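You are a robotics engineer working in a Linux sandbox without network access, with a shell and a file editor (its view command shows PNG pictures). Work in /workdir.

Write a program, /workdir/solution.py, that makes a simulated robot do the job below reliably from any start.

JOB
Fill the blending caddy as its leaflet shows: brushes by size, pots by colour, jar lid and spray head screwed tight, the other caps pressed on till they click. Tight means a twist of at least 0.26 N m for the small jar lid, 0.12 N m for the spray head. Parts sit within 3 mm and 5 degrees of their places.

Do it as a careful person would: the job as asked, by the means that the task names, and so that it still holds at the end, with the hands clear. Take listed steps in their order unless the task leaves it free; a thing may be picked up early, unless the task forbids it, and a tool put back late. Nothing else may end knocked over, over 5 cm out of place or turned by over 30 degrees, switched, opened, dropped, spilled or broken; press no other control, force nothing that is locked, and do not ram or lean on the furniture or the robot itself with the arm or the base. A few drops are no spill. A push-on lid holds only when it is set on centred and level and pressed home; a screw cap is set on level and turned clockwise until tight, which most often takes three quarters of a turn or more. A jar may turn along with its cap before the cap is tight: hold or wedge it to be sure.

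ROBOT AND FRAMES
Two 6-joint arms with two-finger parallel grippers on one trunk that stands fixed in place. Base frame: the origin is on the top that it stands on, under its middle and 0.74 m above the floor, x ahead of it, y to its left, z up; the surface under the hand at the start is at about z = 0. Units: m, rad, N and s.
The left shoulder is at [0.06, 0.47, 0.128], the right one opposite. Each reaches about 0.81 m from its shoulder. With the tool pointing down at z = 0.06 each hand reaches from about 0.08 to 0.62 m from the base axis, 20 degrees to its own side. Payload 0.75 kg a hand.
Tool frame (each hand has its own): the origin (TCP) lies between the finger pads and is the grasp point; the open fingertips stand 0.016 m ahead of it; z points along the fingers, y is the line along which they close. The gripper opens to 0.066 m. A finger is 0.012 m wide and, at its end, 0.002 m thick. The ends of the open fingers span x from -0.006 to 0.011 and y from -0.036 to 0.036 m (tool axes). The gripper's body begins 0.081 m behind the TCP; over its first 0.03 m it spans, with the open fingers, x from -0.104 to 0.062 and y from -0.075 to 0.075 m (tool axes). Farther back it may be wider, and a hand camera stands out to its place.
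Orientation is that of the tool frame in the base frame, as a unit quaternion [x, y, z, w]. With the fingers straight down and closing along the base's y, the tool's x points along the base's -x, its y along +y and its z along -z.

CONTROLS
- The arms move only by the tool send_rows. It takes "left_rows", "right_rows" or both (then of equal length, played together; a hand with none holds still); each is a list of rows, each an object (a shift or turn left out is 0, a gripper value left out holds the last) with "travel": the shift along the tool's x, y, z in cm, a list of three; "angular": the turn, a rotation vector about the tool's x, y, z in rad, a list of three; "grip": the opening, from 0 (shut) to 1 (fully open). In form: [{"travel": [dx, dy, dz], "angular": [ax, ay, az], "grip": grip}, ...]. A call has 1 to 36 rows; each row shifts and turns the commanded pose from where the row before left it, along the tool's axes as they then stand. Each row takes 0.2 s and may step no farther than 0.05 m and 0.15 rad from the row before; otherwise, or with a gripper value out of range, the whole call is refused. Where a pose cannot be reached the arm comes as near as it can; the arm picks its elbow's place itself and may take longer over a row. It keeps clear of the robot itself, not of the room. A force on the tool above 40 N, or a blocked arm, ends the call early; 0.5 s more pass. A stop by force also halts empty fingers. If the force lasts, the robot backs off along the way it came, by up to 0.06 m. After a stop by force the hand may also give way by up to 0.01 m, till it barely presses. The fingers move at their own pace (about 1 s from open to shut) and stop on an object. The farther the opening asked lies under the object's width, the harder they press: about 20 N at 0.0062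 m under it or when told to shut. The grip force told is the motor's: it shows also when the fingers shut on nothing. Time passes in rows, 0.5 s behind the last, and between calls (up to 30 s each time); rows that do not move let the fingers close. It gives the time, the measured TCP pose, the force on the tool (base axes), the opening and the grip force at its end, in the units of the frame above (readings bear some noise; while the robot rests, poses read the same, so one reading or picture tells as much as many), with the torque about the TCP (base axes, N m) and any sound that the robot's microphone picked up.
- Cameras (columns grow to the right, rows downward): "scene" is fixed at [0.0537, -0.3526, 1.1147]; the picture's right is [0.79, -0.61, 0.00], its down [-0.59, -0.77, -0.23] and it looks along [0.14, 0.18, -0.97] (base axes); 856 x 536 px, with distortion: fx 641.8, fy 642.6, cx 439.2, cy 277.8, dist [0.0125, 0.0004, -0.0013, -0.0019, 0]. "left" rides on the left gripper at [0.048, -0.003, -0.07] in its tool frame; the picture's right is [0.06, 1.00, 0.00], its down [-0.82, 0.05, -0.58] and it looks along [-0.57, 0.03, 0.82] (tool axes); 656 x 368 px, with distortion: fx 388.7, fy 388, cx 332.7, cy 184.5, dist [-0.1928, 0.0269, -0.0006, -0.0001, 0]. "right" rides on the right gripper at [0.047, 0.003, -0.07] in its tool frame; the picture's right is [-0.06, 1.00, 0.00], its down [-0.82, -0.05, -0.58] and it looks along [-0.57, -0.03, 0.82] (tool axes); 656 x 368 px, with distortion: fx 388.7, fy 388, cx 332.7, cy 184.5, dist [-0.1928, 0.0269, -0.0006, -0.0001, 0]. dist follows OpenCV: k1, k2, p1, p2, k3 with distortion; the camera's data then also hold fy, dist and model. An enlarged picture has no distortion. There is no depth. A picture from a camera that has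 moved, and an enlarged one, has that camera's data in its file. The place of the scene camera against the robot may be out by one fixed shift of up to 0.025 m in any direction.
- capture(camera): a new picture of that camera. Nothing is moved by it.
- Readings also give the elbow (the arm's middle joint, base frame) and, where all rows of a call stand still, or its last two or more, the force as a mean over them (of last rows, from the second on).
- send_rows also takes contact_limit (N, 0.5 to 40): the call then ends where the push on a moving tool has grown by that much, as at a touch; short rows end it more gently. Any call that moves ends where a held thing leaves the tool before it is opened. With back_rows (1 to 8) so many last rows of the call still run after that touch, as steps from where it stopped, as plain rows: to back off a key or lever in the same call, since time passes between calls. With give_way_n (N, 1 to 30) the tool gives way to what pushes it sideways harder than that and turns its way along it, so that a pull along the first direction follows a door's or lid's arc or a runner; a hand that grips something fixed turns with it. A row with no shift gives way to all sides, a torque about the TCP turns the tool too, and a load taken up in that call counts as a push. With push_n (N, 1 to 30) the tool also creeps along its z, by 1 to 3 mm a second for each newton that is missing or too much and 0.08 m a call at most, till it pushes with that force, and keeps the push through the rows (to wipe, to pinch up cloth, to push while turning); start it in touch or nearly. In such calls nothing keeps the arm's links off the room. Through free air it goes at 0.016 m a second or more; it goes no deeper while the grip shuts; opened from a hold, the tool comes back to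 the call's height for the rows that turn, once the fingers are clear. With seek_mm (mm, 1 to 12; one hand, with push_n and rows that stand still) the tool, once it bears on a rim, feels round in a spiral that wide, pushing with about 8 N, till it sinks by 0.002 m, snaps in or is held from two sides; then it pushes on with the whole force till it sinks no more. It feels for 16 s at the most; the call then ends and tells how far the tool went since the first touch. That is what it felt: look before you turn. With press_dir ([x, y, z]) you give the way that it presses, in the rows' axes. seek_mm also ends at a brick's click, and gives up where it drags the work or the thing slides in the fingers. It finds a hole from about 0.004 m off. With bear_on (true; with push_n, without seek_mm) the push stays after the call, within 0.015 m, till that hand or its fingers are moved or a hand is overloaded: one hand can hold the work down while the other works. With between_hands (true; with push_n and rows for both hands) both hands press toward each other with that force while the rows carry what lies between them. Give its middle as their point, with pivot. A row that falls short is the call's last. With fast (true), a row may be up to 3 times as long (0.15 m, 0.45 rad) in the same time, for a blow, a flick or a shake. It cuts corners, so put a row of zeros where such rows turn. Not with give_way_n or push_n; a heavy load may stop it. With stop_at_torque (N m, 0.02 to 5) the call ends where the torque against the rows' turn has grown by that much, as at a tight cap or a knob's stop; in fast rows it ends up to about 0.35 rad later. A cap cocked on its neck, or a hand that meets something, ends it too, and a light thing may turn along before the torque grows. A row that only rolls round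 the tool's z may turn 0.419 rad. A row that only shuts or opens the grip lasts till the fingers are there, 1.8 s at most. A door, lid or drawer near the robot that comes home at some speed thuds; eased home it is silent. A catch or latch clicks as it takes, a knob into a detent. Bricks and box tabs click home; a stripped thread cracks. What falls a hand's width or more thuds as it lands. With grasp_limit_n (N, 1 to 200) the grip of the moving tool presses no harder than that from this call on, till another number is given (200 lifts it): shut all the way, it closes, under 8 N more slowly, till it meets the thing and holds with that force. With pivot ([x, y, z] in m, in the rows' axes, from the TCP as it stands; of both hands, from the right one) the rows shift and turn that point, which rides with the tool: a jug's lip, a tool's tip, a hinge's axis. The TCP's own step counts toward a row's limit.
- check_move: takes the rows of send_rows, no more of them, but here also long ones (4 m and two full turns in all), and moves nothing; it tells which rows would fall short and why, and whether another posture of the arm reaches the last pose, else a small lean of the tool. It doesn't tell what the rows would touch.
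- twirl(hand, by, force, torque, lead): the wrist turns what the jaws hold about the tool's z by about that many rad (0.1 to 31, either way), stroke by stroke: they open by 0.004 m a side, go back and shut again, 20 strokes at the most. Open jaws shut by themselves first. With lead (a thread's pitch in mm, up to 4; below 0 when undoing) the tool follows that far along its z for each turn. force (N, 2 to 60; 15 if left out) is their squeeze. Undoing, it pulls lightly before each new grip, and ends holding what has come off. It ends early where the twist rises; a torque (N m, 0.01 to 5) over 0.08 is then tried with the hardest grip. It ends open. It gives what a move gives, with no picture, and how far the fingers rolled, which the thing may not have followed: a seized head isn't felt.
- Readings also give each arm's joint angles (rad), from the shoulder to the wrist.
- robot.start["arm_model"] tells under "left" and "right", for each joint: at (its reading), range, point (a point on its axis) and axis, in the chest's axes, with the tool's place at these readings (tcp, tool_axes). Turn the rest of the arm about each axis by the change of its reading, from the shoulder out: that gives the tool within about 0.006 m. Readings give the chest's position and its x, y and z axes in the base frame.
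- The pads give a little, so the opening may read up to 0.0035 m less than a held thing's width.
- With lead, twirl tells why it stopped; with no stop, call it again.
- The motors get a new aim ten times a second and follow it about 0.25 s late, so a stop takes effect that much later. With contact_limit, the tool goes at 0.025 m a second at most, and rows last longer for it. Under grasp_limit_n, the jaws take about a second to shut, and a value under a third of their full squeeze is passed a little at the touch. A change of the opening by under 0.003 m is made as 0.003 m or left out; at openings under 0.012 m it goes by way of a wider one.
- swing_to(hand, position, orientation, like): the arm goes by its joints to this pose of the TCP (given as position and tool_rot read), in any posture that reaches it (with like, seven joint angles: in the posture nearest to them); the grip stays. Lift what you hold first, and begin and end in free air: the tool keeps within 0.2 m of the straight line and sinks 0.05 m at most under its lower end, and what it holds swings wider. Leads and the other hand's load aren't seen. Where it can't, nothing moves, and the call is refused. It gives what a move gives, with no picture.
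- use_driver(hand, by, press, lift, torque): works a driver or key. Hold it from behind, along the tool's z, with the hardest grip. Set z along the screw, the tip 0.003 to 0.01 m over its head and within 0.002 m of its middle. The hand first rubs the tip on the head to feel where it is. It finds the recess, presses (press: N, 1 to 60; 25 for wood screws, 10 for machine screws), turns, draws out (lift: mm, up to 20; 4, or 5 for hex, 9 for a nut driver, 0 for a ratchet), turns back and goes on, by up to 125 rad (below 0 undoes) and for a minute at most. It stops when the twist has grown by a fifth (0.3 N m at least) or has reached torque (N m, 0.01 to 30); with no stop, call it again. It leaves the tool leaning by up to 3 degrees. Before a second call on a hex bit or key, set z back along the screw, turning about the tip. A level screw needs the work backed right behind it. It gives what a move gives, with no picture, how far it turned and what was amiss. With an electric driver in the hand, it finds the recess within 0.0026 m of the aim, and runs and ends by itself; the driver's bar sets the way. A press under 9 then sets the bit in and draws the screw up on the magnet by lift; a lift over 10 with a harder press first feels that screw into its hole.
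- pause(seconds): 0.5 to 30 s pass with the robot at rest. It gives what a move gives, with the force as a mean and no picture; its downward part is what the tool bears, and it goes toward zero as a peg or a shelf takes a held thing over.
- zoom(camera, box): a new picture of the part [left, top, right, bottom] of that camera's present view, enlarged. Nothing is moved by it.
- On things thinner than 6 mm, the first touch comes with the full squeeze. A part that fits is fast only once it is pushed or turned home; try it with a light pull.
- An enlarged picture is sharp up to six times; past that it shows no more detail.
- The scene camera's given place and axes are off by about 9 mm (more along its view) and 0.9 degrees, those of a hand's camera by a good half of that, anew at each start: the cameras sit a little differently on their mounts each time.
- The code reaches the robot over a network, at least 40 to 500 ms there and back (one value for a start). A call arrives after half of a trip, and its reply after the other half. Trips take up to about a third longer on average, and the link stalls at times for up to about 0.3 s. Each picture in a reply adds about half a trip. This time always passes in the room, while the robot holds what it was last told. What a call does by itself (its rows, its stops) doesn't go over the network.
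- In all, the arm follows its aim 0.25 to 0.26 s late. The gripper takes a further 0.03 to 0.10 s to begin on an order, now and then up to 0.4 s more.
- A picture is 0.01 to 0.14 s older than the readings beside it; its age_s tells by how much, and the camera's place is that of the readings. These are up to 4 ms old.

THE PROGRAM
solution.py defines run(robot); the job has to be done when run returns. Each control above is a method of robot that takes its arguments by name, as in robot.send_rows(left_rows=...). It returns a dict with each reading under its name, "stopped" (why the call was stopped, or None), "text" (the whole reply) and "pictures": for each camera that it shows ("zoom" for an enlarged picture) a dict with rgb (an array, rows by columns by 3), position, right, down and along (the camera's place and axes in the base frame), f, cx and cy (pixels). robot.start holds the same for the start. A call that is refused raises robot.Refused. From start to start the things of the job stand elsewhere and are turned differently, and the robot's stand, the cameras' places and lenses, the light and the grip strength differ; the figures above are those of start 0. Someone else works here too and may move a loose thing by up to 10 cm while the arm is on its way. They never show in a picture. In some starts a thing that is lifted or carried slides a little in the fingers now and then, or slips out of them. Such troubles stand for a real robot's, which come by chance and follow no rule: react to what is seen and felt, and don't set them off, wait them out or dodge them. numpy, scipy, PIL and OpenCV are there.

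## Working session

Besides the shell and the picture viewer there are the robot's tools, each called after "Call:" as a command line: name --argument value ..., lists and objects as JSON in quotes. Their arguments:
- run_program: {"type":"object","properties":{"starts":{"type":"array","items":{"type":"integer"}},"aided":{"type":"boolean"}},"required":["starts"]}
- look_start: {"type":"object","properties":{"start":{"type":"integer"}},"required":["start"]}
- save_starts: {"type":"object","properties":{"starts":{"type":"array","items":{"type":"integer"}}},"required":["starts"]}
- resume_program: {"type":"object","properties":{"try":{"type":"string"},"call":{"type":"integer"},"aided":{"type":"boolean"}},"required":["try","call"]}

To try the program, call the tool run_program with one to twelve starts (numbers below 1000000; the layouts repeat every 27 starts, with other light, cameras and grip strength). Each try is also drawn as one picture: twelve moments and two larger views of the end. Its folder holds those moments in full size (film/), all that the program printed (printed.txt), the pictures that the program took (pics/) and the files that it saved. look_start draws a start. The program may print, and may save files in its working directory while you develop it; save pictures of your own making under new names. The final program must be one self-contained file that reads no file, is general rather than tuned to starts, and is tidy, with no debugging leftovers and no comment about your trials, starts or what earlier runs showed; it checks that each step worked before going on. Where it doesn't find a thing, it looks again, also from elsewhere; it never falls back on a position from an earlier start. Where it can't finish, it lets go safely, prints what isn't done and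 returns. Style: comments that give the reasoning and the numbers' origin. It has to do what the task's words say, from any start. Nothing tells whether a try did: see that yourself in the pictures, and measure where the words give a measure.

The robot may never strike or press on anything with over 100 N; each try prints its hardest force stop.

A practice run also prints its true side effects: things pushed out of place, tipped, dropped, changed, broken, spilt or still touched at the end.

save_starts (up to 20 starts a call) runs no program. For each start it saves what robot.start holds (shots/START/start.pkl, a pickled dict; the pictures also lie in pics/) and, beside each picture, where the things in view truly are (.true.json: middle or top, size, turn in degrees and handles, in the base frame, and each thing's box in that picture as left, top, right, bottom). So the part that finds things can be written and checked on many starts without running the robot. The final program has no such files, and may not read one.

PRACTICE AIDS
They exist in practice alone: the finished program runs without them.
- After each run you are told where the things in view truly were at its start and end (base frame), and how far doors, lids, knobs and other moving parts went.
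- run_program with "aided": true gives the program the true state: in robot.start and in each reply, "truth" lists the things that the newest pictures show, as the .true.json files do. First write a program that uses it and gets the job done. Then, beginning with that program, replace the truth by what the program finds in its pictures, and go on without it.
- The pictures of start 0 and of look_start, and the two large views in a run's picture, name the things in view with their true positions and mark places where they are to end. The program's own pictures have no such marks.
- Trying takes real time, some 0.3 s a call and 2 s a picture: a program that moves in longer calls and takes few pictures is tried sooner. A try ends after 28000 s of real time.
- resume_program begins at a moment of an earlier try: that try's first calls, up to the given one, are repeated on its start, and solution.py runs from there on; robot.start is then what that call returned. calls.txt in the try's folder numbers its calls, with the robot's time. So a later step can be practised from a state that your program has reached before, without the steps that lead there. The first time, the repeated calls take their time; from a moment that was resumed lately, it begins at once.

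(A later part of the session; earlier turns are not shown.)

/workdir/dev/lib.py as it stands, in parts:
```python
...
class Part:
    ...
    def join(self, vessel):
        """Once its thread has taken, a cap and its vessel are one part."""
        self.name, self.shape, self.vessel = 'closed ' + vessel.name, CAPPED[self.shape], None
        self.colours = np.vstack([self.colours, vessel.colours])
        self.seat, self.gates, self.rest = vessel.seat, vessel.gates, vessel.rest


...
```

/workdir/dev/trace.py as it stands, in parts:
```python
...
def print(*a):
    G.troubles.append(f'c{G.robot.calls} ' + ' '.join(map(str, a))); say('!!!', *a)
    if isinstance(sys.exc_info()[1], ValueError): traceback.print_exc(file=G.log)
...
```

Call:
run_program --starts '[1009,1010,1011,1012,1013,1014,1015,1016,1017,1018,1019,1020]' --aided false

```text
start 1009: the program ran to its end; ended at 2690 s after 1609 calls; force stops 0; side effects: none; picture: runs/070_start1009/film.png
truly, at the start (base frame, m): blending caddy middle [0.286, -0.222, 0.045], turned -87.0 degrees; white paint pot middle [0.27, -0.019, 0.022], turned -95.0 degrees; teal paint pot middle [0.175, -0.029, 0.022], turned -42.0 degrees; blue paint pot middle [0.105, -0.22, 0.022], turned -120.0 degrees; purple paint pot middle [0.253, 0.046, 0.022], turned -13.0 degrees; small mist bottle middle [0.409, 0.204, 0.037], turned 55.0 degrees; small retarder jar middle [0.424, 0.102, 0.031], turned -82.0 degrees; rinse cup middle [0.606, -0.098, 0.033], turned 143.0 degrees; brush bridge middle [0.345, -0.405, 0.005], turned 0.0 degrees; white blending brush middle [0.296, -0.563, 0.018], turned 87.0 degrees; green blending brush middle [0.303, -0.46, 0.019], turned 87.0 degrees; blue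 blending brush middle [0.293, -0.67, 0.02], turned 87.0 degrees; red blending brush middle [0.305, -0.514, 0.021], turned 87.0 degrees; black blending brush middle [0.301, -0.618, 0.021], turned 87.0 degrees; white pot lid middle [0.31, 0.121, 0.006], turned -60.0 degrees; teal pot lid middle [0.356, -0.026, 0.006], turned -101.0 degrees
truly, at the end (base frame, m): blending caddy middle [0.286, -0.222, 0.045], turned -86.0 degrees; white paint pot middle [0.215, -0.127, 0.034], turned -166.0 degrees; teal paint pot middle [0.219, -0.193, 0.034], turned -113.0 degrees; blue paint pot middle [0.223, -0.258, 0.034], turned 169.0 degrees; purple paint pot middle [0.226, -0.324, 0.034], turned 100.0 degrees; small mist bottle middle [0.284, -0.133, 0.049], turned 54.0 degrees; small retarder jar middle [0.289, -0.222, 0.043], turned 104.0 degrees; rinse cup middle [0.294, -0.311, 0.045], turned -139.0 degrees; brush bridge middle [0.361, -0.217, 0.079], turned -86.0 degrees; white blending brush middle [0.354, -0.122, 0.116], turned 92.0 degrees; green blending brush middle [0.357, -0.161, 0.117], turned 93.0 degrees; blue blending brush middle [0.36, -0.201, 0.119], turned 93.0 degrees; red blending brush middle [0.362, -0.25, 0.122], turned 94.0 degrees; black blending brush middle [0.366, -0.307, 0.124], turned 95.0 degrees; white pot lid middle [0.215, -0.127, 0.053], turned -162.0 degrees; teal pot lid middle [0.219, -0.193, 0.053], turned -113.0 degrees
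Trouble: the jar lid does not go in.
The closed jar is tight: 0.37 N m.
The closed bottle is tight: 0.23 N m.
The caddy is filled.

start 1010: the program ran to its end; ended at 2340 s after 1417 calls; force stops 0; side effects: none; picture: runs/070_start1010/film.png
truly, at the start (base frame, m): blending caddy middle [0.284, -0.171, 0.045], turned -92.0 degrees; white paint pot middle [0.224, 0.064, 0.022], turned 94.0 degrees; teal paint pot middle [0.053, 0.096, 0.022], turned -22.0 degrees; blue paint pot middle [0.125, -0.125, 0.022], turned -149.0 degrees; purple paint pot middle [0.289, 0.088, 0.022], turned -105.0 degrees; small mist bottle middle [0.128, 0.138, 0.037], turned -170.0 degrees; small retarder jar middle [0.366, 0.195, 0.031], turned -95.0 degrees; rinse cup middle [0.561, 0.112, 0.033], turned -102.0 degrees; brush bridge middle [0.345, -0.355, 0.005], turned 0.0 degrees; white blending brush middle [0.338, -0.508, 0.018], turned 87.0 degrees; green blending brush middle [0.344, -0.406, 0.019], turned 87.0 degrees; blue blending brush middle [0.335, -0.615, 0.02], turned 87.0 degrees; red blending brush middle [0.346, -0.459, 0.021], turned 87.0 degrees; black blending brush middle [0.344, -0.563, 0.021], turned 87.0 degrees; white pot lid middle [0.278, 0.159, 0.006], turned 165.0 degrees; teal pot lid middle [0.312, 0.024, 0.006], turned -86.0 degrees
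truly, at the end (base frame, m): blending caddy middle [0.284, -0.171, 0.045], turned -92.0 degrees; white paint pot middle [0.223, -0.071, 0.034], turned -13.0 degrees; teal paint pot middle [0.22, -0.136, 0.034], turned 95.0 degrees; blue paint pot middle [0.218, -0.202, 0.034], turned -137.0 degrees; purple paint pot middle [0.215, -0.267, 0.034], turned 163.0 degrees; small mist bottle middle [0.291, -0.081, 0.049], turned 0.0 degrees; small retarder jar middle [0.288, -0.171, 0.043], turned 108.0 degrees; rinse cup middle [0.283, -0.262, 0.045], turned 91.0 degrees; brush bridge middle [0.359, -0.174, 0.079], turned -92.0 degrees; white blending brush middle [0.362, -0.08, 0.116], turned 88.0 degrees; green blending brush middle [0.362, -0.117, 0.117], turned 90.0 degrees; blue blending brush middle [0.36, -0.159, 0.119], turned 89.0 degrees; red blending brush middle [0.358, -0.208, 0.122], turned 89.0 degrees; black blending brush middle [0.355, -0.264, 0.124], turned 88.0 degrees; white pot lid middle [0.223, -0.071, 0.053], turned 43.0 degrees; teal pot lid middle [0.22, -0.136, 0.053], turned -134.0 degrees
The closed jar is tight: 0.39 N m.
The closed bottle is tight: 0.31 N m.
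Trouble: the closed bottle is not seen in its seat.
Trouble: the white lid is not where it was.
The caddy is filled.

start 1011: the program ran to its end; ended at 1920 s after 1421 calls; force stops 0; side effects: none; picture: runs/070_start1011/film.png
truly, at the start (base frame, m): blending caddy middle [0.201, -0.116, 0.045], turned 92.0 degrees; white paint pot middle [0.217, 0.076, 0.022], turned -94.0 degrees; teal paint pot middle [-0.043, 0.077, 0.022], turned -7.0 degrees; blue paint pot middle [0.154, 0.121, 0.022], turned -113.0 degrees; purple paint pot middle [0.216, 0.145, 0.022], turned -90.0 degrees; small mist bottle middle [0.516, 0.181, 0.037], turned -59.0 degrees; small retarder jar middle [0.339, 0.25, 0.031], turned 165.0 degrees; rinse cup middle [0.445, 0.051, 0.033], turned 28.0 degrees; brush bridge middle [0.295, -0.305, 0.005], turned 0.0 degrees; white blending brush middle [0.295, -0.473, 0.018], turned 98.0 degrees; green blending brush middle [0.282, -0.371, 0.019], turned 98.0 degrees; blue blending brush middle [0.313, -0.579, 0.02], turned 98.0 degrees; red blending brush middle [0.294, -0.423, 0.021], turned 98.0 degrees; black blending brush middle [0.311, -0.526, 0.021], turned 98.0 degrees; white pot lid middle [0.247, 0.229, 0.006], turned -94.0 degrees; teal pot lid middle [0.287, 0.085, 0.006], turned -89.0 degrees
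truly, at the end (base frame, m): blending caddy middle [0.201, -0.116, 0.045], turned 92.0 degrees; white paint pot middle [0.268, -0.213, 0.034], turned 13.0 degrees; teal paint pot middle [0.266, -0.146, 0.034], turned -52.0 degrees; blue paint pot middle [0.264, -0.08, 0.034], turned -19.0 degrees; purple paint pot middle [0.262, -0.014, 0.034], turned -58.0 degrees; small mist bottle middle [0.2, -0.206, 0.049], turned -116.0 degrees; small retarder jar middle [0.197, -0.116, 0.043], turned 177.0 degrees; rinse cup middle [0.194, -0.025, 0.045], turned -29.0 degrees; brush bridge middle [0.126, -0.119, 0.079], turned 92.0 degrees; white blending brush middle [0.13, -0.215, 0.116], turned -88.0 degrees; green blending brush middle [0.129, -0.177, 0.117], turned -88.0 degrees; blue blending brush middle [0.127, -0.134, 0.119], turned -88.0 degrees; red blending brush middle [0.123, -0.084, 0.122], turned -86.0 degrees; black blending brush middle [0.124, -0.029, 0.124], turned -88.0 degrees; white pot lid middle [0.268, -0.213, 0.053], turned 28.0 degrees; teal pot lid middle [0.266, -0.146, 0.053], turned 34.0 degrees
The closed jar is tight: 0.52 N m.
The closed bottle is tight: 0.35 N m.
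The caddy is filled.

start 1012: the program ran to its end; ended at 2826 s after 1741 calls; force stops 0; side effects: none; picture: runs/070_start1012/film.png
truly, at the start (base frame, m): blending caddy middle [0.29, -0.219, 0.045], turned -88.0 degrees; white paint pot middle [0.276, -0.022, 0.022], turned -92.0 degrees; teal paint pot middle [0.112, -0.057, 0.022], turned -110.0 degrees; blue paint pot middle [0.207, -0.029, 0.022], turned -64.0 degrees; purple paint pot middle [0.247, 0.051, 0.022], turned -78.0 degrees; small mist bottle middle [0.047, 0.093, 0.037], turned -120.0 degrees; small retarder jar middle [0.387, 0.161, 0.031], turned -80.0 degrees; rinse cup middle [0.497, 0.164, 0.033], turned 20.0 degrees; brush bridge middle [0.286, -0.409, 0.005], turned 1.0 degrees; white blending brush middle [0.291, -0.579, 0.018], turned 89.0 degrees; green blending brush middle [0.294, -0.476, 0.019], turned 89.0 degrees; blue blending brush middle [0.293, -0.686, 0.02], turned 89.0 degrees; red blending brush middle [0.297, -0.529, 0.021], turned 89.0 degrees; black blending brush middle [0.299, -0.633, 0.021], turned 89.0 degrees; white pot lid middle [0.286, 0.122, 0.006], turned -86.0 degrees; teal pot lid middle [0.436, -0.068, 0.006], turned -71.0 degrees
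truly, at the end (base frame, m): blending caddy middle [0.29, -0.219, 0.045], turned -88.0 degrees; white paint pot middle [0.221, -0.123, 0.034], turned -89.0 degrees; teal paint pot middle [0.223, -0.189, 0.034], turned -107.0 degrees; blue paint pot middle [0.227, -0.254, 0.034], turned -140.0 degrees; small mist bottle middle [0.289, -0.129, 0.049], turned 71.0 degrees; small retarder jar middle [0.293, -0.22, 0.043], turned 141.0 degrees; rinse cup middle [0.296, -0.309, 0.045], turned 98.0 degrees; brush bridge middle [0.365, -0.216, 0.079], turned -88.0 degrees; white blending brush middle [0.36, -0.122, 0.116], turned 92.0 degrees; green blending brush middle [0.361, -0.159, 0.117], turned 92.0 degrees; blue blending brush middle [0.364, -0.201, 0.119], turned 93.0 degrees; red blending brush middle [0.366, -0.249, 0.122], turned 92.0 degrees; black blending brush middle [0.368, -0.306, 0.124], turned 92.0 degrees; white pot lid middle [0.221, -0.123, 0.053], turned 156.0 degrees; teal pot lid middle [0.223, -0.189, 0.053], turned -57.0 degrees; blue pot lid middle [0.227, -0.254, 0.053], turned -35.0 degrees
Trouble: the cup is not where it was.
The closed jar is tight: 0.36 N m.
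The closed bottle is tight: 0.23 N m.
The caddy is filled.

start 1013: the program ran to its end; ended at 2842 s after 1773 calls; force stops 0; side effects: none; picture: runs/070_start1013/film.png
truly, at the start (base frame, m): blending caddy middle [0.306, -0.169, 0.045], turned -93.0 degrees; white paint pot middle [0.284, 0.021, 0.022], turned -108.0 degrees; teal paint pot middle [0.085, -0.022, 0.022], turned -96.0 degrees; blue paint pot middle [0.077, -0.119, 0.022], turned 99.0 degrees; purple paint pot middle [0.249, 0.091, 0.022], turned -94.0 degrees; small mist bottle middle [0.572, 0.145, 0.037], turned -17.0 degrees; small retarder jar middle [0.355, 0.15, 0.031], turned -92.0 degrees; rinse cup middle [0.558, 0.02, 0.033], turned 83.0 degrees; brush bridge middle [0.351, -0.361, 0.005], turned -2.0 degrees; white blending brush middle [0.306, -0.527, 0.018], turned 96.0 degrees; green blending brush middle [0.297, -0.424, 0.019], turned 96.0 degrees; blue blending brush middle [0.319, -0.633, 0.02], turned 96.0 degrees; red blending brush middle [0.307, -0.476, 0.021], turned 96.0 degrees; black blending brush middle [0.32, -0.58, 0.021], turned 96.0 degrees; white pot lid middle [0.275, 0.174, 0.006], turned -85.0 degrees; teal pot lid middle [0.357, 0.02, 0.006], turned -90.0 degrees
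truly, at the end (base frame, m): blending caddy middle [0.307, -0.169, 0.045], turned -93.0 degrees; teal paint pot middle [0.243, -0.133, 0.034], turned 66.0 degrees; blue paint pot middle [0.24, -0.199, 0.034], turned 52.0 degrees; purple paint pot middle [0.235, -0.265, 0.034], turned 143.0 degrees; small mist bottle middle [0.314, -0.08, 0.049], turned 40.0 degrees; small retarder jar middle [0.309, -0.17, 0.043], turned -49.0 degrees; rinse cup middle [0.304, -0.26, 0.045], turned -41.0 degrees; brush bridge middle [0.381, -0.174, 0.079], turned -93.0 degrees; white blending brush middle [0.385, -0.079, 0.116], turned 87.0 degrees; green blending brush middle [0.384, -0.117, 0.117], turned 87.0 degrees; blue blending brush middle [0.382, -0.159, 0.119], turned 87.0 degrees; red blending brush middle [0.378, -0.208, 0.122], turned 89.0 degrees; black blending brush middle [0.376, -0.264, 0.124], turned 87.0 degrees; white pot lid middle [0.246, -0.067, 0.053], turned 153.0 degrees; teal pot lid middle [0.243, -0.133, 0.053], turned -107.0 degrees; blue pot lid middle [0.24, -0.199, 0.053], turned 3.0 degrees
Trouble: the overcap is not where it was.
The closed jar is tight: 0.84 N m.
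The closed bottle is tight: 0.44 N m.
The caddy is filled.

start 1014: the program ran to its end; ended at 2203 s after 1382 calls; force stops 0; side effects: none; picture: runs/070_start1014/film.png
truly, at the start (base frame, m): blending caddy middle [0.297, -0.176, 0.045], turned -90.0 degrees; white paint pot middle [0.268, 0.03, 0.022], turned -88.0 degrees; teal paint pot middle [0.213, 0.101, 0.022], turned -63.0 degrees; blue paint pot middle [0.085, -0.053, 0.022], turned -81.0 degrees; purple paint pot middle [0.291, 0.11, 0.022], turned -114.0 degrees; small mist bottle middle [0.164, 0.265, 0.037], turned 115.0 degrees; small retarder jar middle [0.395, 0.215, 0.031], turned -159.0 degrees; rinse cup middle [0.489, 0.199, 0.033], turned 126.0 degrees; brush bridge middle [0.345, -0.355, 0.005], turned 0.0 degrees; white blending brush middle [0.358, -0.521, 0.018], turned 102.0 degrees; green blending brush middle [0.338, -0.42, 0.019], turned 102.0 degrees; blue blending brush middle [0.382, -0.625, 0.02], turned 102.0 degrees; red blending brush middle [0.353, -0.471, 0.021], turned 102.0 degrees; black blending brush middle [0.377, -0.572, 0.021], turned 102.0 degrees; white pot lid middle [0.297, 0.181, 0.006], turned -69.0 degrees; teal pot lid middle [0.383, 0.021, 0.006], turned 22.0 degrees
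truly, at the end (base frame, m): blending caddy middle [0.296, -0.177, 0.045], turned -90.0 degrees; white paint pot middle [0.231, -0.079, 0.034], turned -161.0 degrees; teal paint pot middle [0.231, -0.144, 0.034], turned -154.0 degrees; blue paint pot middle [0.231, -0.211, 0.034], turned 143.0 degrees; purple paint pot middle [0.23, -0.276, 0.034], turned 125.0 degrees; small mist bottle middle [0.299, -0.088, 0.049], turned -145.0 degrees; small retarder jar middle [0.298, -0.177, 0.043], turned 5.0 degrees; rinse cup middle [0.298, -0.266, 0.045], turned -9.0 degrees; brush bridge middle [0.371, -0.177, 0.079], turned -90.0 degrees; white blending brush middle [0.37, -0.083, 0.116], turned 90.0 degrees; green blending brush middle [0.37, -0.121, 0.117], turned 90.0 degrees; blue blending brush middle [0.37, -0.162, 0.119], turned 90.0 degrees; red blending brush middle [0.37, -0.211, 0.122], turned 91.0 degrees; black blending brush middle [0.37, -0.268, 0.124], turned 90.0 degrees; white pot lid middle [0.231, -0.079, 0.053], turned 171.0 degrees; teal pot lid middle [0.231, -0.144, 0.053], turned 83.0 degrees
The closed jar is tight: 0.38 N m.
The closed bottle is tight: 0.35 N m.
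The caddy is filled.

start 1015: the program ran to its end; ended at 2112 s after 1603 calls; force stops 0; side effects: none; picture: runs/070_start1015/film.png
truly, at the start (base frame, m): blending caddy middle [0.271, -0.12, 0.045], turned -93.0 degrees; white paint pot middle [0.284, 0.066, 0.022], turned -90.0 degrees; teal paint pot middle [0.201, 0.092, 0.022], turned 84.0 degrees; blue paint pot middle [0.093, 0.083, 0.022], turned -157.0 degrees; purple paint pot middle [0.296, 0.151, 0.022], turned 5.0 degrees; small mist bottle middle [0.573, 0.018, 0.037], turned -138.0 degrees; small retarder jar middle [0.359, 0.218, 0.031], turned -80.0 degrees; rinse cup middle [0.58, -0.063, 0.033], turned 142.0 degrees; brush bridge middle [0.335, -0.313, 0.005], turned -4.0 degrees; white blending brush middle [0.315, -0.475, 0.018], turned 89.0 degrees; green blending brush middle [0.318, -0.372, 0.019], turned 89.0 degrees; blue blending brush middle [0.316, -0.582, 0.02], turned 89.0 degrees; red blending brush middle [0.322, -0.426, 0.021], turned 89.0 degrees; black blending brush middle [0.322, -0.53, 0.021], turned 89.0 degrees; white pot lid middle [0.239, 0.221, 0.006], turned 29.0 degrees; teal pot lid middle [0.356, 0.072, 0.006], turned -95.0 degrees
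truly, at the end (base frame, m): blending caddy middle [0.271, -0.12, 0.045], turned -93.0 degrees; white paint pot middle [0.211, -0.019, 0.034], turned -17.0 degrees; teal paint pot middle [0.208, -0.085, 0.034], turned -12.0 degrees; blue paint pot middle [0.205, -0.151, 0.034], turned 123.0 degrees; purple paint pot middle [0.202, -0.216, 0.034], turned -103.0 degrees; small mist bottle middle [0.279, -0.031, 0.049], turned 57.0 degrees; small retarder jar middle [0.274, -0.121, 0.043], turned 150.0 degrees; rinse cup middle [0.27, -0.21, 0.045], turned 110.0 degrees; brush bridge middle [0.346, -0.123, 0.079], turned -93.0 degrees; white blending brush middle [0.35, -0.029, 0.116], turned 88.0 degrees; green blending brush middle [0.348, -0.067, 0.117], turned 85.0 degrees; blue blending brush middle [0.347, -0.108, 0.119], turned 88.0 degrees; red blending brush middle [0.344, -0.157, 0.122], turned 87.0 degrees; black blending brush middle [0.342, -0.214, 0.124], turned 87.0 degrees; white pot lid middle [0.211, -0.019, 0.053], turned -94.0 degrees; teal pot lid middle [0.208, -0.085, 0.053], turned -7.0 degrees
The closed jar is tight: 0.36 N m.
The closed bottle is tight: 0.28 N m.
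The caddy is filled.

start 1016: the program ran to its end; ended at 2303 s after 1421 calls; force stops 0; side effects: none; picture: runs/070_start1016/film.png
truly, at the start (base frame, m): blending caddy middle [0.304, -0.175, 0.045], turned -89.0 degrees; white paint pot middle [0.269, 0.031, 0.022], turned -96.0 degrees; teal paint pot middle [0.115, 0.078, 0.022], turned -104.0 degrees; blue paint pot middle [0.205, 0.038, 0.022], turned -81.0 degrees; purple paint pot middle [0.258, 0.105, 0.022], turned -85.0 degrees; small mist bottle middle [0.137, 0.231, 0.037], turned 115.0 degrees; small retarder jar middle [0.459, 0.168, 0.031], turned -65.0 degrees; rinse cup middle [0.087, -0.06, 0.033], turned -7.0 degrees; brush bridge middle [0.345, -0.355, 0.005], turned 0.0 degrees; white blending brush middle [0.319, -0.523, 0.018], turned 99.0 degrees; green blending brush middle [0.304, -0.422, 0.019], turned 99.0 degrees; blue blending brush middle [0.339, -0.629, 0.02], turned 99.0 degrees; red blending brush middle [0.317, -0.473, 0.021], turned 99.0 degrees; black blending brush middle [0.336, -0.575, 0.021], turned 99.0 degrees; white pot lid middle [0.343, 0.196, 0.006], turned -106.0 degrees; teal pot lid middle [0.357, 0.02, 0.006], turned -90.0 degrees
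truly, at the end (base frame, m): blending caddy middle [0.304, -0.174, 0.045], turned -89.0 degrees; white paint pot middle [0.237, -0.075, 0.034], turned -167.0 degrees; teal paint pot middle [0.238, -0.142, 0.034], turned -175.0 degrees; blue paint pot middle [0.239, -0.207, 0.034], turned -153.0 degrees; purple paint pot middle [0.24, -0.274, 0.034], turned 172.0 degrees; small mist bottle middle [0.305, -0.085, 0.049], turned 48.0 degrees; small retarder jar middle [0.307, -0.175, 0.043], turned 129.0 degrees; rinse cup middle [0.308, -0.265, 0.045], turned 161.0 degrees; brush bridge middle [0.379, -0.172, 0.079], turned -89.0 degrees; white blending brush middle [0.376, -0.078, 0.116], turned 91.0 degrees; green blending brush middle [0.377, -0.117, 0.117], turned 91.0 degrees; blue blending brush middle [0.379, -0.157, 0.119], turned 91.0 degrees; red blending brush middle [0.38, -0.207, 0.122], turned 92.0 degrees; black blending brush middle [0.381, -0.262, 0.124], turned 91.0 degrees; white pot lid middle [0.237, -0.075, 0.053], turned 136.0 degrees; teal pot lid middle [0.238, -0.142, 0.053], turned -118.0 degrees
Trouble: the jar lid does not sit in the fingers as it should.
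The closed jar is tight: 0.38 N m.
The closed bottle is tight: 0.22 N m.
The caddy is filled.

start 1017: the program ran to its end; ended at 2106 s after 1467 calls; force stops 0; side effects: none; picture: runs/070_start1017/film.png
truly, at the start (base frame, m): blending caddy middle [0.297, -0.214, 0.045], turned -91.0 degrees; white paint pot middle [0.274, -0.032, 0.022], turned -89.0 degrees; teal paint pot middle [0.109, 0.028, 0.022], turned -140.0 degrees; blue paint pot middle [0.055, -0.195, 0.022], turned -30.0 degrees; purple paint pot middle [0.239, 0.044, 0.022], turned -86.0 degrees; small mist bottle middle [0.441, -0.199, 0.037], turned -97.0 degrees; small retarder jar middle [0.444, 0.135, 0.031], turned -79.0 degrees; rinse cup middle [0.559, 0.005, 0.033], turned 102.0 degrees; brush bridge middle [0.345, -0.405, 0.005], turned 0.0 degrees; white blending brush middle [0.296, -0.561, 0.018], turned 88.0 degrees; green blending brush middle [0.301, -0.458, 0.019], turned 88.0 degrees; blue blending brush middle [0.294, -0.668, 0.02], turned 88.0 degrees; red blending brush middle [0.303, -0.511, 0.021], turned 88.0 degrees; black blending brush middle [0.302, -0.615, 0.021], turned 88.0 degrees; white pot lid middle [0.265, 0.138, 0.006], turned -88.0 degrees; teal pot lid middle [0.354, -0.026, 0.006], turned -99.0 degrees
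truly, at the end (base frame, m): blending caddy middle [0.297, -0.214, 0.045], turned -91.0 degrees; teal paint pot middle [0.232, -0.18, 0.034], turned -156.0 degrees; blue paint pot middle [0.232, -0.245, 0.034], turned -91.0 degrees; purple paint pot middle [0.23, -0.312, 0.034], turned 18.0 degrees; small mist bottle middle [0.301, -0.123, 0.049], turned -125.0 degrees; small retarder jar middle [0.3, -0.215, 0.043], turned 100.0 degrees; rinse cup middle [0.298, -0.304, 0.045], turned -114.0 degrees; brush bridge middle [0.372, -0.215, 0.079], turned -91.0 degrees; white blending brush middle [0.373, -0.119, 0.116], turned 89.0 degrees; green blending brush middle [0.372, -0.158, 0.117], turned 86.0 degrees; blue blending brush middle [0.372, -0.201, 0.119], turned 89.0 degrees; red blending brush middle [0.371, -0.249, 0.122], turned 88.0 degrees; black blending brush middle [0.37, -0.306, 0.124], turned 89.0 degrees; white pot lid middle [0.234, -0.113, 0.053], turned 152.0 degrees; teal pot lid middle [0.232, -0.18, 0.053], turned -130.0 degrees; blue pot lid middle [0.232, -0.245, 0.053], turned -93.0 degrees
Trouble: the right arm was stopped: stopped in row 5 (right hand): the held thing left the tool; the commanded pose is now the measured one.
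The closed jar is tight: 0.40 N m.
The closed bottle is tight: 0.36 N m.
The caddy is filled.

start 1018: the program ran to its end; ended at 2910 s after 1665 calls; force stops 0; side effects: none; picture: runs/070_start1018/film.png
truly, at the start (base frame, m): blending caddy middle [0.295, -0.22, 0.045], turned -90.0 degrees; white paint pot middle [0.269, -0.024, 0.022], turned -86.0 degrees; teal paint pot middle [0.083, -0.102, 0.022], turned 5.0 degrees; blue paint pot middle [0.18, -0.028, 0.022], turned -113.0 degrees; purple paint pot middle [0.292, 0.037, 0.022], turned -88.0 degrees; small mist bottle middle [0.538, 0.07, 0.037], turned -86.0 degrees; small retarder jar middle [0.405, 0.142, 0.031], turned -79.0 degrees; rinse cup middle [0.127, 0.05, 0.033], turned 81.0 degrees; brush bridge middle [0.345, -0.405, 0.005], turned 0.0 degrees; white blending brush middle [0.298, -0.564, 0.018], turned 90.0 degrees; green blending brush middle [0.298, -0.461, 0.019], turned 90.0 degrees; blue blending brush middle [0.301, -0.671, 0.02], turned 90.0 degrees; red blending brush middle [0.303, -0.514, 0.021], turned 90.0 degrees; black blending brush middle [0.306, -0.618, 0.021], turned 90.0 degrees; white pot lid middle [0.245, 0.111, 0.006], turned -125.0 degrees; teal pot lid middle [0.334, -0.031, 0.006], turned -83.0 degrees
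truly, at the end (base frame, m): blending caddy middle [0.295, -0.22, 0.045], turned -90.0 degrees; blue paint pot middle [0.229, -0.253, 0.034], turned 142.0 degrees; purple paint pot middle [0.23, -0.318, 0.034], turned 18.0 degrees; small mist bottle middle [0.297, -0.129, 0.049], turned 6.0 degrees; small retarder jar middle [0.298, -0.221, 0.043], turned 52.0 degrees; rinse cup middle [0.297, -0.31, 0.045], turned -14.0 degrees; brush bridge middle [0.37, -0.219, 0.079], turned -90.0 degrees; white blending brush middle [0.371, -0.125, 0.116], turned 90.0 degrees; green blending brush middle [0.37, -0.163, 0.117], turned 91.0 degrees; blue blending brush middle [0.369, -0.204, 0.119], turned 91.0 degrees; red blending brush middle [0.369, -0.253, 0.122], turned 92.0 degrees; black blending brush middle [0.369, -0.311, 0.124], turned 90.0 degrees; white pot lid middle [0.23, -0.12, 0.053], turned 116.0 degrees; teal pot lid middle [0.229, -0.187, 0.053], turned -82.0 degrees; blue pot lid middle [0.229, -0.253, 0.053], turned 137.0 degrees; purple pot lid middle [0.23, -0.318, 0.053], turned -175.0 degrees
Trouble: the overcap is not where it was.
Trouble: the cup does not sit in the fingers as it should.
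The closed jar is tight: 0.42 N m.
The closed bottle is tight: 0.35 N m.
The caddy is filled.

start 1019: the program ran to its end; ended at 2166 s after 1420 calls; force stops 0; side effects: none; picture: runs/070_start1019/film.png
truly, at the start (base frame, m): blending caddy middle [0.295, -0.22, 0.045], turned -90.0 degrees; white paint pot middle [0.288, -0.03, 0.022], turned -162.0 degrees; teal paint pot middle [0.099, 0.027, 0.022], turned -125.0 degrees; blue paint pot middle [0.101, -0.118, 0.022], turned -105.0 degrees; purple paint pot middle [0.224, 0.029, 0.022], turned -107.0 degrees; small mist bottle middle [0.577, 0.199, 0.037], turned 101.0 degrees; small retarder jar middle [0.356, 0.153, 0.031], turned 27.0 degrees; rinse cup middle [0.479, 0.113, 0.033], turned -25.0 degrees; brush bridge middle [0.345, -0.405, 0.005], turned 0.0 degrees; white blending brush middle [0.298, -0.557, 0.018], turned 90.0 degrees; green blending brush middle [0.299, -0.454, 0.019], turned 90.0 degrees; blue blending brush middle [0.301, -0.664, 0.02], turned 90.0 degrees; red blending brush middle [0.303, -0.507, 0.021], turned 90.0 degrees; black blending brush middle [0.306, -0.611, 0.021], turned 90.0 degrees; white pot lid middle [0.269, 0.102, 0.006], turned -80.0 degrees; teal pot lid middle [0.378, 0.003, 0.006], turned -90.0 degrees
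truly, at the end (base frame, m): blending caddy middle [0.295, -0.22, 0.045], turned -90.0 degrees; white paint pot middle [0.231, -0.121, 0.034], turned 48.0 degrees; teal paint pot middle [0.231, -0.186, 0.034], turned 42.0 degrees; blue paint pot middle [0.231, -0.252, 0.034], turned -149.0 degrees; purple paint pot middle [0.23, -0.318, 0.034], turned -137.0 degrees; small mist bottle middle [0.298, -0.129, 0.049], turned -166.0 degrees; small retarder jar middle [0.299, -0.22, 0.043], turned 158.0 degrees; rinse cup middle [0.299, -0.309, 0.045], turned 49.0 degrees; brush bridge middle [0.371, -0.219, 0.079], turned -90.0 degrees; white blending brush middle [0.37, -0.123, 0.116], turned 89.0 degrees; green blending brush middle [0.369, -0.161, 0.117], turned 90.0 degrees; blue blending brush middle [0.371, -0.204, 0.119], turned 90.0 degrees; red blending brush middle [0.37, -0.253, 0.122], turned 91.0 degrees; black blending brush middle [0.37, -0.309, 0.124], turned 90.0 degrees; white pot lid middle [0.231, -0.121, 0.053], turned 177.0 degrees; teal pot lid middle [0.231, -0.186, 0.053], turned -135.0 degrees
The closed jar is tight: 0.38 N m.
The closed bottle is tight: 0.22 N m.
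Trouble: the white pot is not where it was.
The caddy is filled.

start 1020: the program ran to its end; ended at 2116 s after 1556 calls; force stops 0; side effects: none; picture: runs/070_start1020/film.png
truly, at the start (base frame, m): blending caddy middle [0.283, -0.17, 0.045], turned -85.0 degrees; white paint pot middle [0.274, 0.032, 0.022], turned -87.0 degrees; teal paint pot middle [0.097, -0.002, 0.022], turned -152.0 degrees; blue paint pot middle [0.17, 0.043, 0.022], turned -98.0 degrees; purple paint pot middle [0.218, 0.111, 0.022], turned -111.0 degrees; small mist bottle middle [0.457, 0.25, 0.037], turned 134.0 degrees; small retarder jar middle [0.369, 0.197, 0.031], turned 179.0 degrees; rinse cup middle [0.593, 0.099, 0.033], turned 2.0 degrees; brush bridge middle [0.345, -0.355, 0.005], turned 0.0 degrees; white blending brush middle [0.341, -0.511, 0.018], turned 94.0 degrees; green blending brush middle [0.335, -0.409, 0.019], turned 94.0 degrees; blue blending brush middle [0.351, -0.618, 0.02], turned 94.0 degrees; red blending brush middle [0.343, -0.461, 0.021], turned 94.0 degrees; black blending brush middle [0.353, -0.565, 0.021], turned 94.0 degrees; white pot lid middle [0.294, 0.159, 0.006], turned -76.0 degrees; teal pot lid middle [0.355, 0.032, 0.006], turned -94.0 degrees
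truly, at the end (base frame, m): blending caddy middle [0.283, -0.17, 0.045], turned -85.0 degrees; white paint pot middle [0.209, -0.078, 0.034], turned -156.0 degrees; teal paint pot middle [0.215, -0.144, 0.034], turned 20.0 degrees; blue paint pot middle [0.221, -0.209, 0.034], turned -78.0 degrees; purple paint pot middle [0.227, -0.273, 0.034], turned 152.0 degrees; small mist bottle middle [0.278, -0.081, 0.049], turned 118.0 degrees; small retarder jar middle [0.285, -0.171, 0.043], turned 6.0 degrees; rinse cup middle [0.293, -0.26, 0.045], turned -141.0 degrees; brush bridge middle [0.357, -0.164, 0.079], turned -85.0 degrees; white blending brush middle [0.35, -0.069, 0.116], turned 96.0 degrees; green blending brush middle [0.351, -0.107, 0.117], turned 95.0 degrees; blue blending brush middle [0.357, -0.15, 0.119], turned 95.0 degrees; red blending brush middle [0.359, -0.198, 0.122], turned 94.0 degrees; black blending brush middle [0.365, -0.252, 0.124], turned 96.0 degrees; white pot lid middle [0.209, -0.078, 0.053], turned 170.0 degrees; teal pot lid middle [0.215, -0.144, 0.053], turned -12.0 degrees
The closed jar is tight: 0.48 N m.
The closed bottle is tight: 0.27 N m.
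The caddy is filled.
```

```bash
cd /workdir; cp solution.py tmp/solution_070.py; cp -r src tmp/src_070; ls runs/070_start1009 runs/070_start1009/film; ls runs/070_start1009/pics | tail -5; tail -5 runs/070_start1009/calls.txt | cut -c1-200; cat runs/070_start1009/printed.txt; df -h /workdir | tail -1
```

```text
runs/070_start1009:
calls.txt
film
film.png
pics
printed.txt
solution.py

runs/070_start1009/film:
00_0s.png
01_55s.png
02_130s.png
03_229s.png
04_388s.png
05_599s.png
06_958s.png
07_1177s.png
08_1455s.png
09_1791s.png
10_2203s.png
11_2690s.png
994_right.png
996_right.json
996_right.png
998_right.json
998_right.png
1605 2663.9 s capture
1606 2672.9 s send_rows
1607 2678.1 s send_rows
1608 2678.4 s capture
1609 2689.7 s send_rows
Trouble: the jar lid does not go in.
The closed jar is tight: 0.37 N m.
The closed bottle is tight: 0.23 N m.
The caddy is filled.
/dev/vda        252G   14G   68G  17% /
```

View /workdir/runs/070_start1009/film.png

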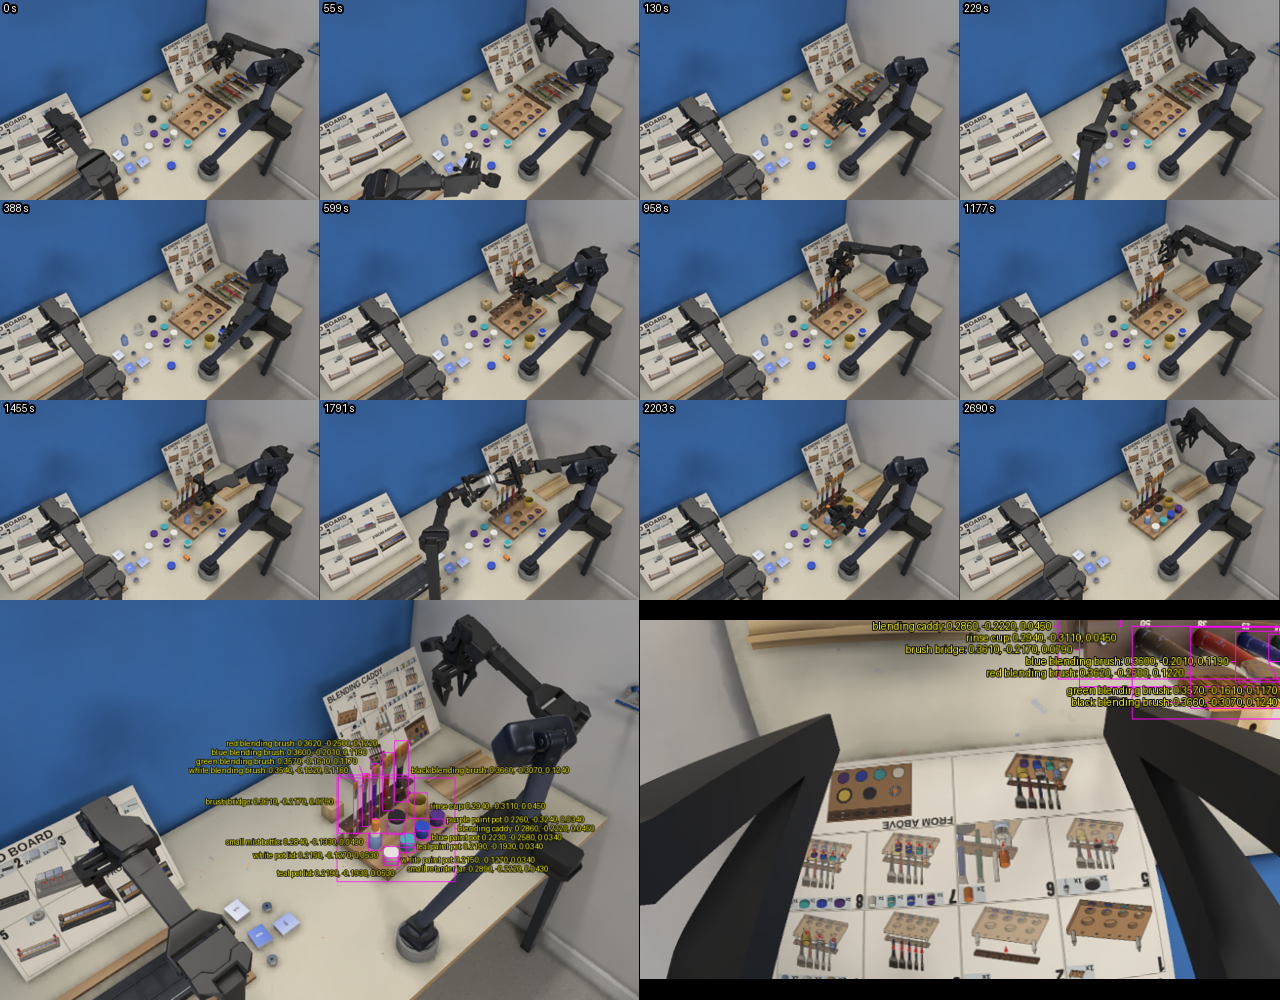

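```bash
cd /workdir/tmp; cat > meas.py <<'E'
import numpy as np,sys
S=dict(wp=(-99,-65),tp=(-33,-65),bp=(33,-65),pp=(99,-65),bot=(-90,3),jar=(0,3),cup=(90,3),br=(0,75),W=(-95,75),G=(-57,75),B=(-15,75),R=(34,75),K=(90,75))
def check(txt):
  for line in txt.strip().split('\n'):
    n,c,*r=line.split(';'); cx,cy,a=map(float,c.split()); P={k:list(map(float,v.split())) for k,v in zip(S,r)}
    def off(a): 
        co,si=np.cos(np.radians(a)),np.sin(np.radians(a))
        return {k:np.array([co*(p[0]-cx)+si*(p[1]-cy),-si*(p[0]-cx)+co*(p[1]-cy)])-S[k] for k,p in P.items()}
    # the caddy's turn is printed to a whole degree: take it from the vessels
    b=min(np.arange(a-.5,a+.51,.05),key=lambda t:sum((v**2).sum() for k,v in off(t).items() if k.islower()))
    o=off(b)
    print(n,'vessels/bridge max %.1f'%max(np.hypot(*v) for k,v in o.items() if k.islower()),'brushes',' '.join('%s %.1f/%.0f°'%(k,np.hypot(*o[k]),(P[k][2]-b+90)%180-90) for k in 'WGBRK'))
E
python3 - <<'E'
from meas import check
check('''
1009;286 -222 -86;215 -127;219 -193;223 -258;226 -324;284 -133;289 -222;294 -311;361 -217;354 -122 92;357 -161 93;360 -201 93;362 -250 94;366 -307 95
1010;284 -171 -92;223 -71;220 -136;218 -202;215 -267;291 -81;288 -171;283 -262;359 -174;362 -80 88;362 -117 90;360 -159 89;358 -208 89;355 -264 88
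1011;201 -116 92;268 -213;266 -146;264 -80;262 -14;200 -206;197 -116;194 -25;126 -119;130 -215 -88;129 -177 -88;127 -134 -88;123 -84 -86;124 -29 -88
1012;290 -219 -88;221 -123;223 -189;227 -254;229 -320;289 -129;293 -220;296 -309;365 -216;360 -122 92;361 -159 92;364 -201 93;366 -249 92;368 -306 92
1013;307 -169 -93;246 -67;243 -133;240 -199;235 -265;314 -80;309 -170;304 -260;381 -174;385 -79 87;384 -117 87;382 -159 87;378 -208 89;376 -264 87
1014;296 -177 -90;231 -79;231 -144;231 -211;230 -276;299 -88;298 -177;298 -266;371 -177;370 -83 90;370 -121 90;370 -162 90;370 -211 91;370 -268 90
1015;271 -120 -93;211 -19;208 -85;205 -151;202 -216;279 -31;274 -121;270 -210;346 -123;350 -29 88;348 -67 85;347 -108 88;344 -157 87;342 -214 87
1016;304 -174 -89;237 -75;238 -142;239 -207;240 -274;305 -85;307 -175;308 -265;379 -172;376 -78 91;377 -117 91;379 -157 91;380 -207 92;381 -262 91
1017;297 -214 -91;234 -113;232 -180;232 -245;230 -312;301 -123;300 -215;298 -304;372 -215;373 -119 89;372 -158 86;372 -201 89;371 -249 88;370 -306 89
1018;295 -220 -90;230 -120;229 -187;229 -253;230 -318;297 -129;298 -221;297 -310;370 -219;371 -125 90;370 -163 91;369 -204 91;369 -253 92;369 -311 90
1019;295 -220 -90;231 -121;231 -186;231 -252;230 -318;298 -129;299 -220;299 -309;371 -219;370 -123 89;369 -161 90;371 -204 90;370 -253 91;370 -309 90
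1020;283 -170 -85;209 -78;215 -144;221 -209;227 -273;278 -81;285 -171;293 -260;357 -164;350 -69 96;351 -107 95;357 -150 95;359 -198 94;365 -252 96
''')
E
cat mont.py | head -20; python3 -c "
from PIL import Image
print(Image.open('/workdir/runs/070_start1009/film/11_2690s.png').size)"; for d in ../runs/070_*; do echo $d $(ls $d/pics | grep png | sort -n | tail -7); done
```

```text
1009 vessels/bridge max 1.4 brushes W 1.2/-2° G 0.6/-0° B 1.5/-0° R 1.6/0° K 0.4/2°
1010 vessels/bridge max 1.4 brushes W 1.2/0° G 0.9/2° B 0.5/1° R 0.4/1° K 0.5/0°
1011 vessels/bridge max 1.5 brushes W 1.6/0° G 1.7/0° B 0.6/0° R 2.0/2° K 1.1/0°
1012 vessels/bridge max 1.1 brushes W 1.5/-0° G 1.7/-0° B 0.3/1° R 1.0/-0° K 0.6/-0°
1013 vessels/bridge max 1.9 brushes W 2.1/0° G 1.3/0° B 1.2/0° R 2.3/2° K 1.6/0°
1014 vessels/bridge max 1.4 brushes W 1.4/0° G 1.4/0° B 1.0/0° R 1.0/1° K 1.3/0°
1015 vessels/bridge max 1.3 brushes W 0.6/1° G 0.8/-2° B 0.5/1° R 0.5/-0° K 0.8/-0°
1016 vessels/bridge max 1.3 brushes W 1.7/0° G 1.6/0° B 1.0/0° R 0.5/1° K 1.2/0°
1017 vessels/bridge max 1.3 brushes W 1.6/0° G 1.1/-3° B 0.7/0° R 0.5/-1° K 0.7/0°
1018 vessels/bridge max 1.5 brushes W 0.9/0° G 0.1/1° B 1.5/1° R 1.4/2° K 1.3/0°
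1019 vessels/bridge max 1.5 brushes W 2.1/-1° G 2.4/0° B 1.5/0° R 1.1/1° K 1.1/0°
1020 vessels/bridge max 1.6 brushes W 0.8/1° G 1.7/-0° B 1.7/-0° R 1.9/-1° K 1.2/1°
import sys,cv2,numpy as np
def mont(files,out,cols=2,w=None):
    ims=[cv2.imread(f) if isinstance(f,str) else f for f in files]
    if w: ims=[cv2.resize(i,(w,int(i.shape[0]*w/i.shape[1])),interpolation=cv2.INTER_AREA if w<i.shape[1] else cv2.INTER_CUBIC) for i in ims]
    H=max(i.shape[0] for i in ims);W=max(i.shape[1] for i in ims)
    rows=(len(ims)+cols-1)//cols
    a=np.zeros((rows*H,cols*W,3),np.uint8)
    for k,i in enumerate(ims):
        i=i.copy()
        if isinstance(files[k],str): cv2.putText(i,files[k].split('/')[-1][:-4],(3,14),0,0.5,(0,255,255),1)
        a[k//cols*H:k//cols*H+i.shape[0],k%cols*W:k%cols*W+i.shape[1]]=i
    cv2.imwrite(out,a)
if __name__=='__main__':
    mont(sys.argv[4:],sys.argv[1],int(sys.argv[2]),int(sys.argv[3]) or None)
(640, 400)
../runs/070_start1009 1661_right.png 1664_left.png 1666_left.png 1669_right.png 1671_right.png 1673_right.png 1676_right.png
../runs/070_start1010 1466_right.png 1469_left.png 1472_right.png 1474_right.png 1476_right.png 1479_right.png 1481_right.png
../runs/070_start1011 1465_right.png 1468_left.png 1470_left.png 1473_right.png 1475_right.png 1477_right.png 1480_right.png
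../runs/070_start1012 1795_right.png 1797_right.png 1799_right.png 1801_right.png 1803_right.png 1805_right.png 1807_right.png
../runs/070_start1013 1824_right.png 1828_left.png 1831_left.png 1834_right.png 1837_right.png 1839_right.png 1841_right.png
../runs/070_start1014 1431_right.png 1434_left.png 1437_left.png 1440_right.png 1442_right.png 1444_right.png 1446_right.png
../runs/070_start1015 1651_right.png 1654_left.png 1656_left.png 1658_left.png 1661_right.png 1663_right.png 1665_right.png
../runs/070_start1016 1472_right.png 1475_left.png 1477_left.png 1480_right.png 1482_right.png 1484_right.png 1486_right.png
../runs/070_start1017 1515_right.png 1518_left.png 1520_left.png 1523_right.png 1525_right.png 1528_right.png 1530_right.png
../runs/070_start1018 1717_right.png 1720_left.png 1722_left.png 1725_left.png 1729_right.png 1731_right.png 1734_right.png
../runs/070_start1019 1466_right.png 1469_left.png 1472_right.png 1474_right.png 1477_right.png 1479_right.png 1482_right.png
../runs/070_start1020 1600_right.png 1603_left.png 1606_left.png 1609_right.png 1612_right.png 1615_right.png 1618_right.png
```

```bash
cd /workdir/tmp; python3 mont.py m1.png 3 520 $(for s in 1009 1010 1013; do ls -v ../runs/070_start$s/pics/*.png | tail -6; done)
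```

```text
(no output)
```

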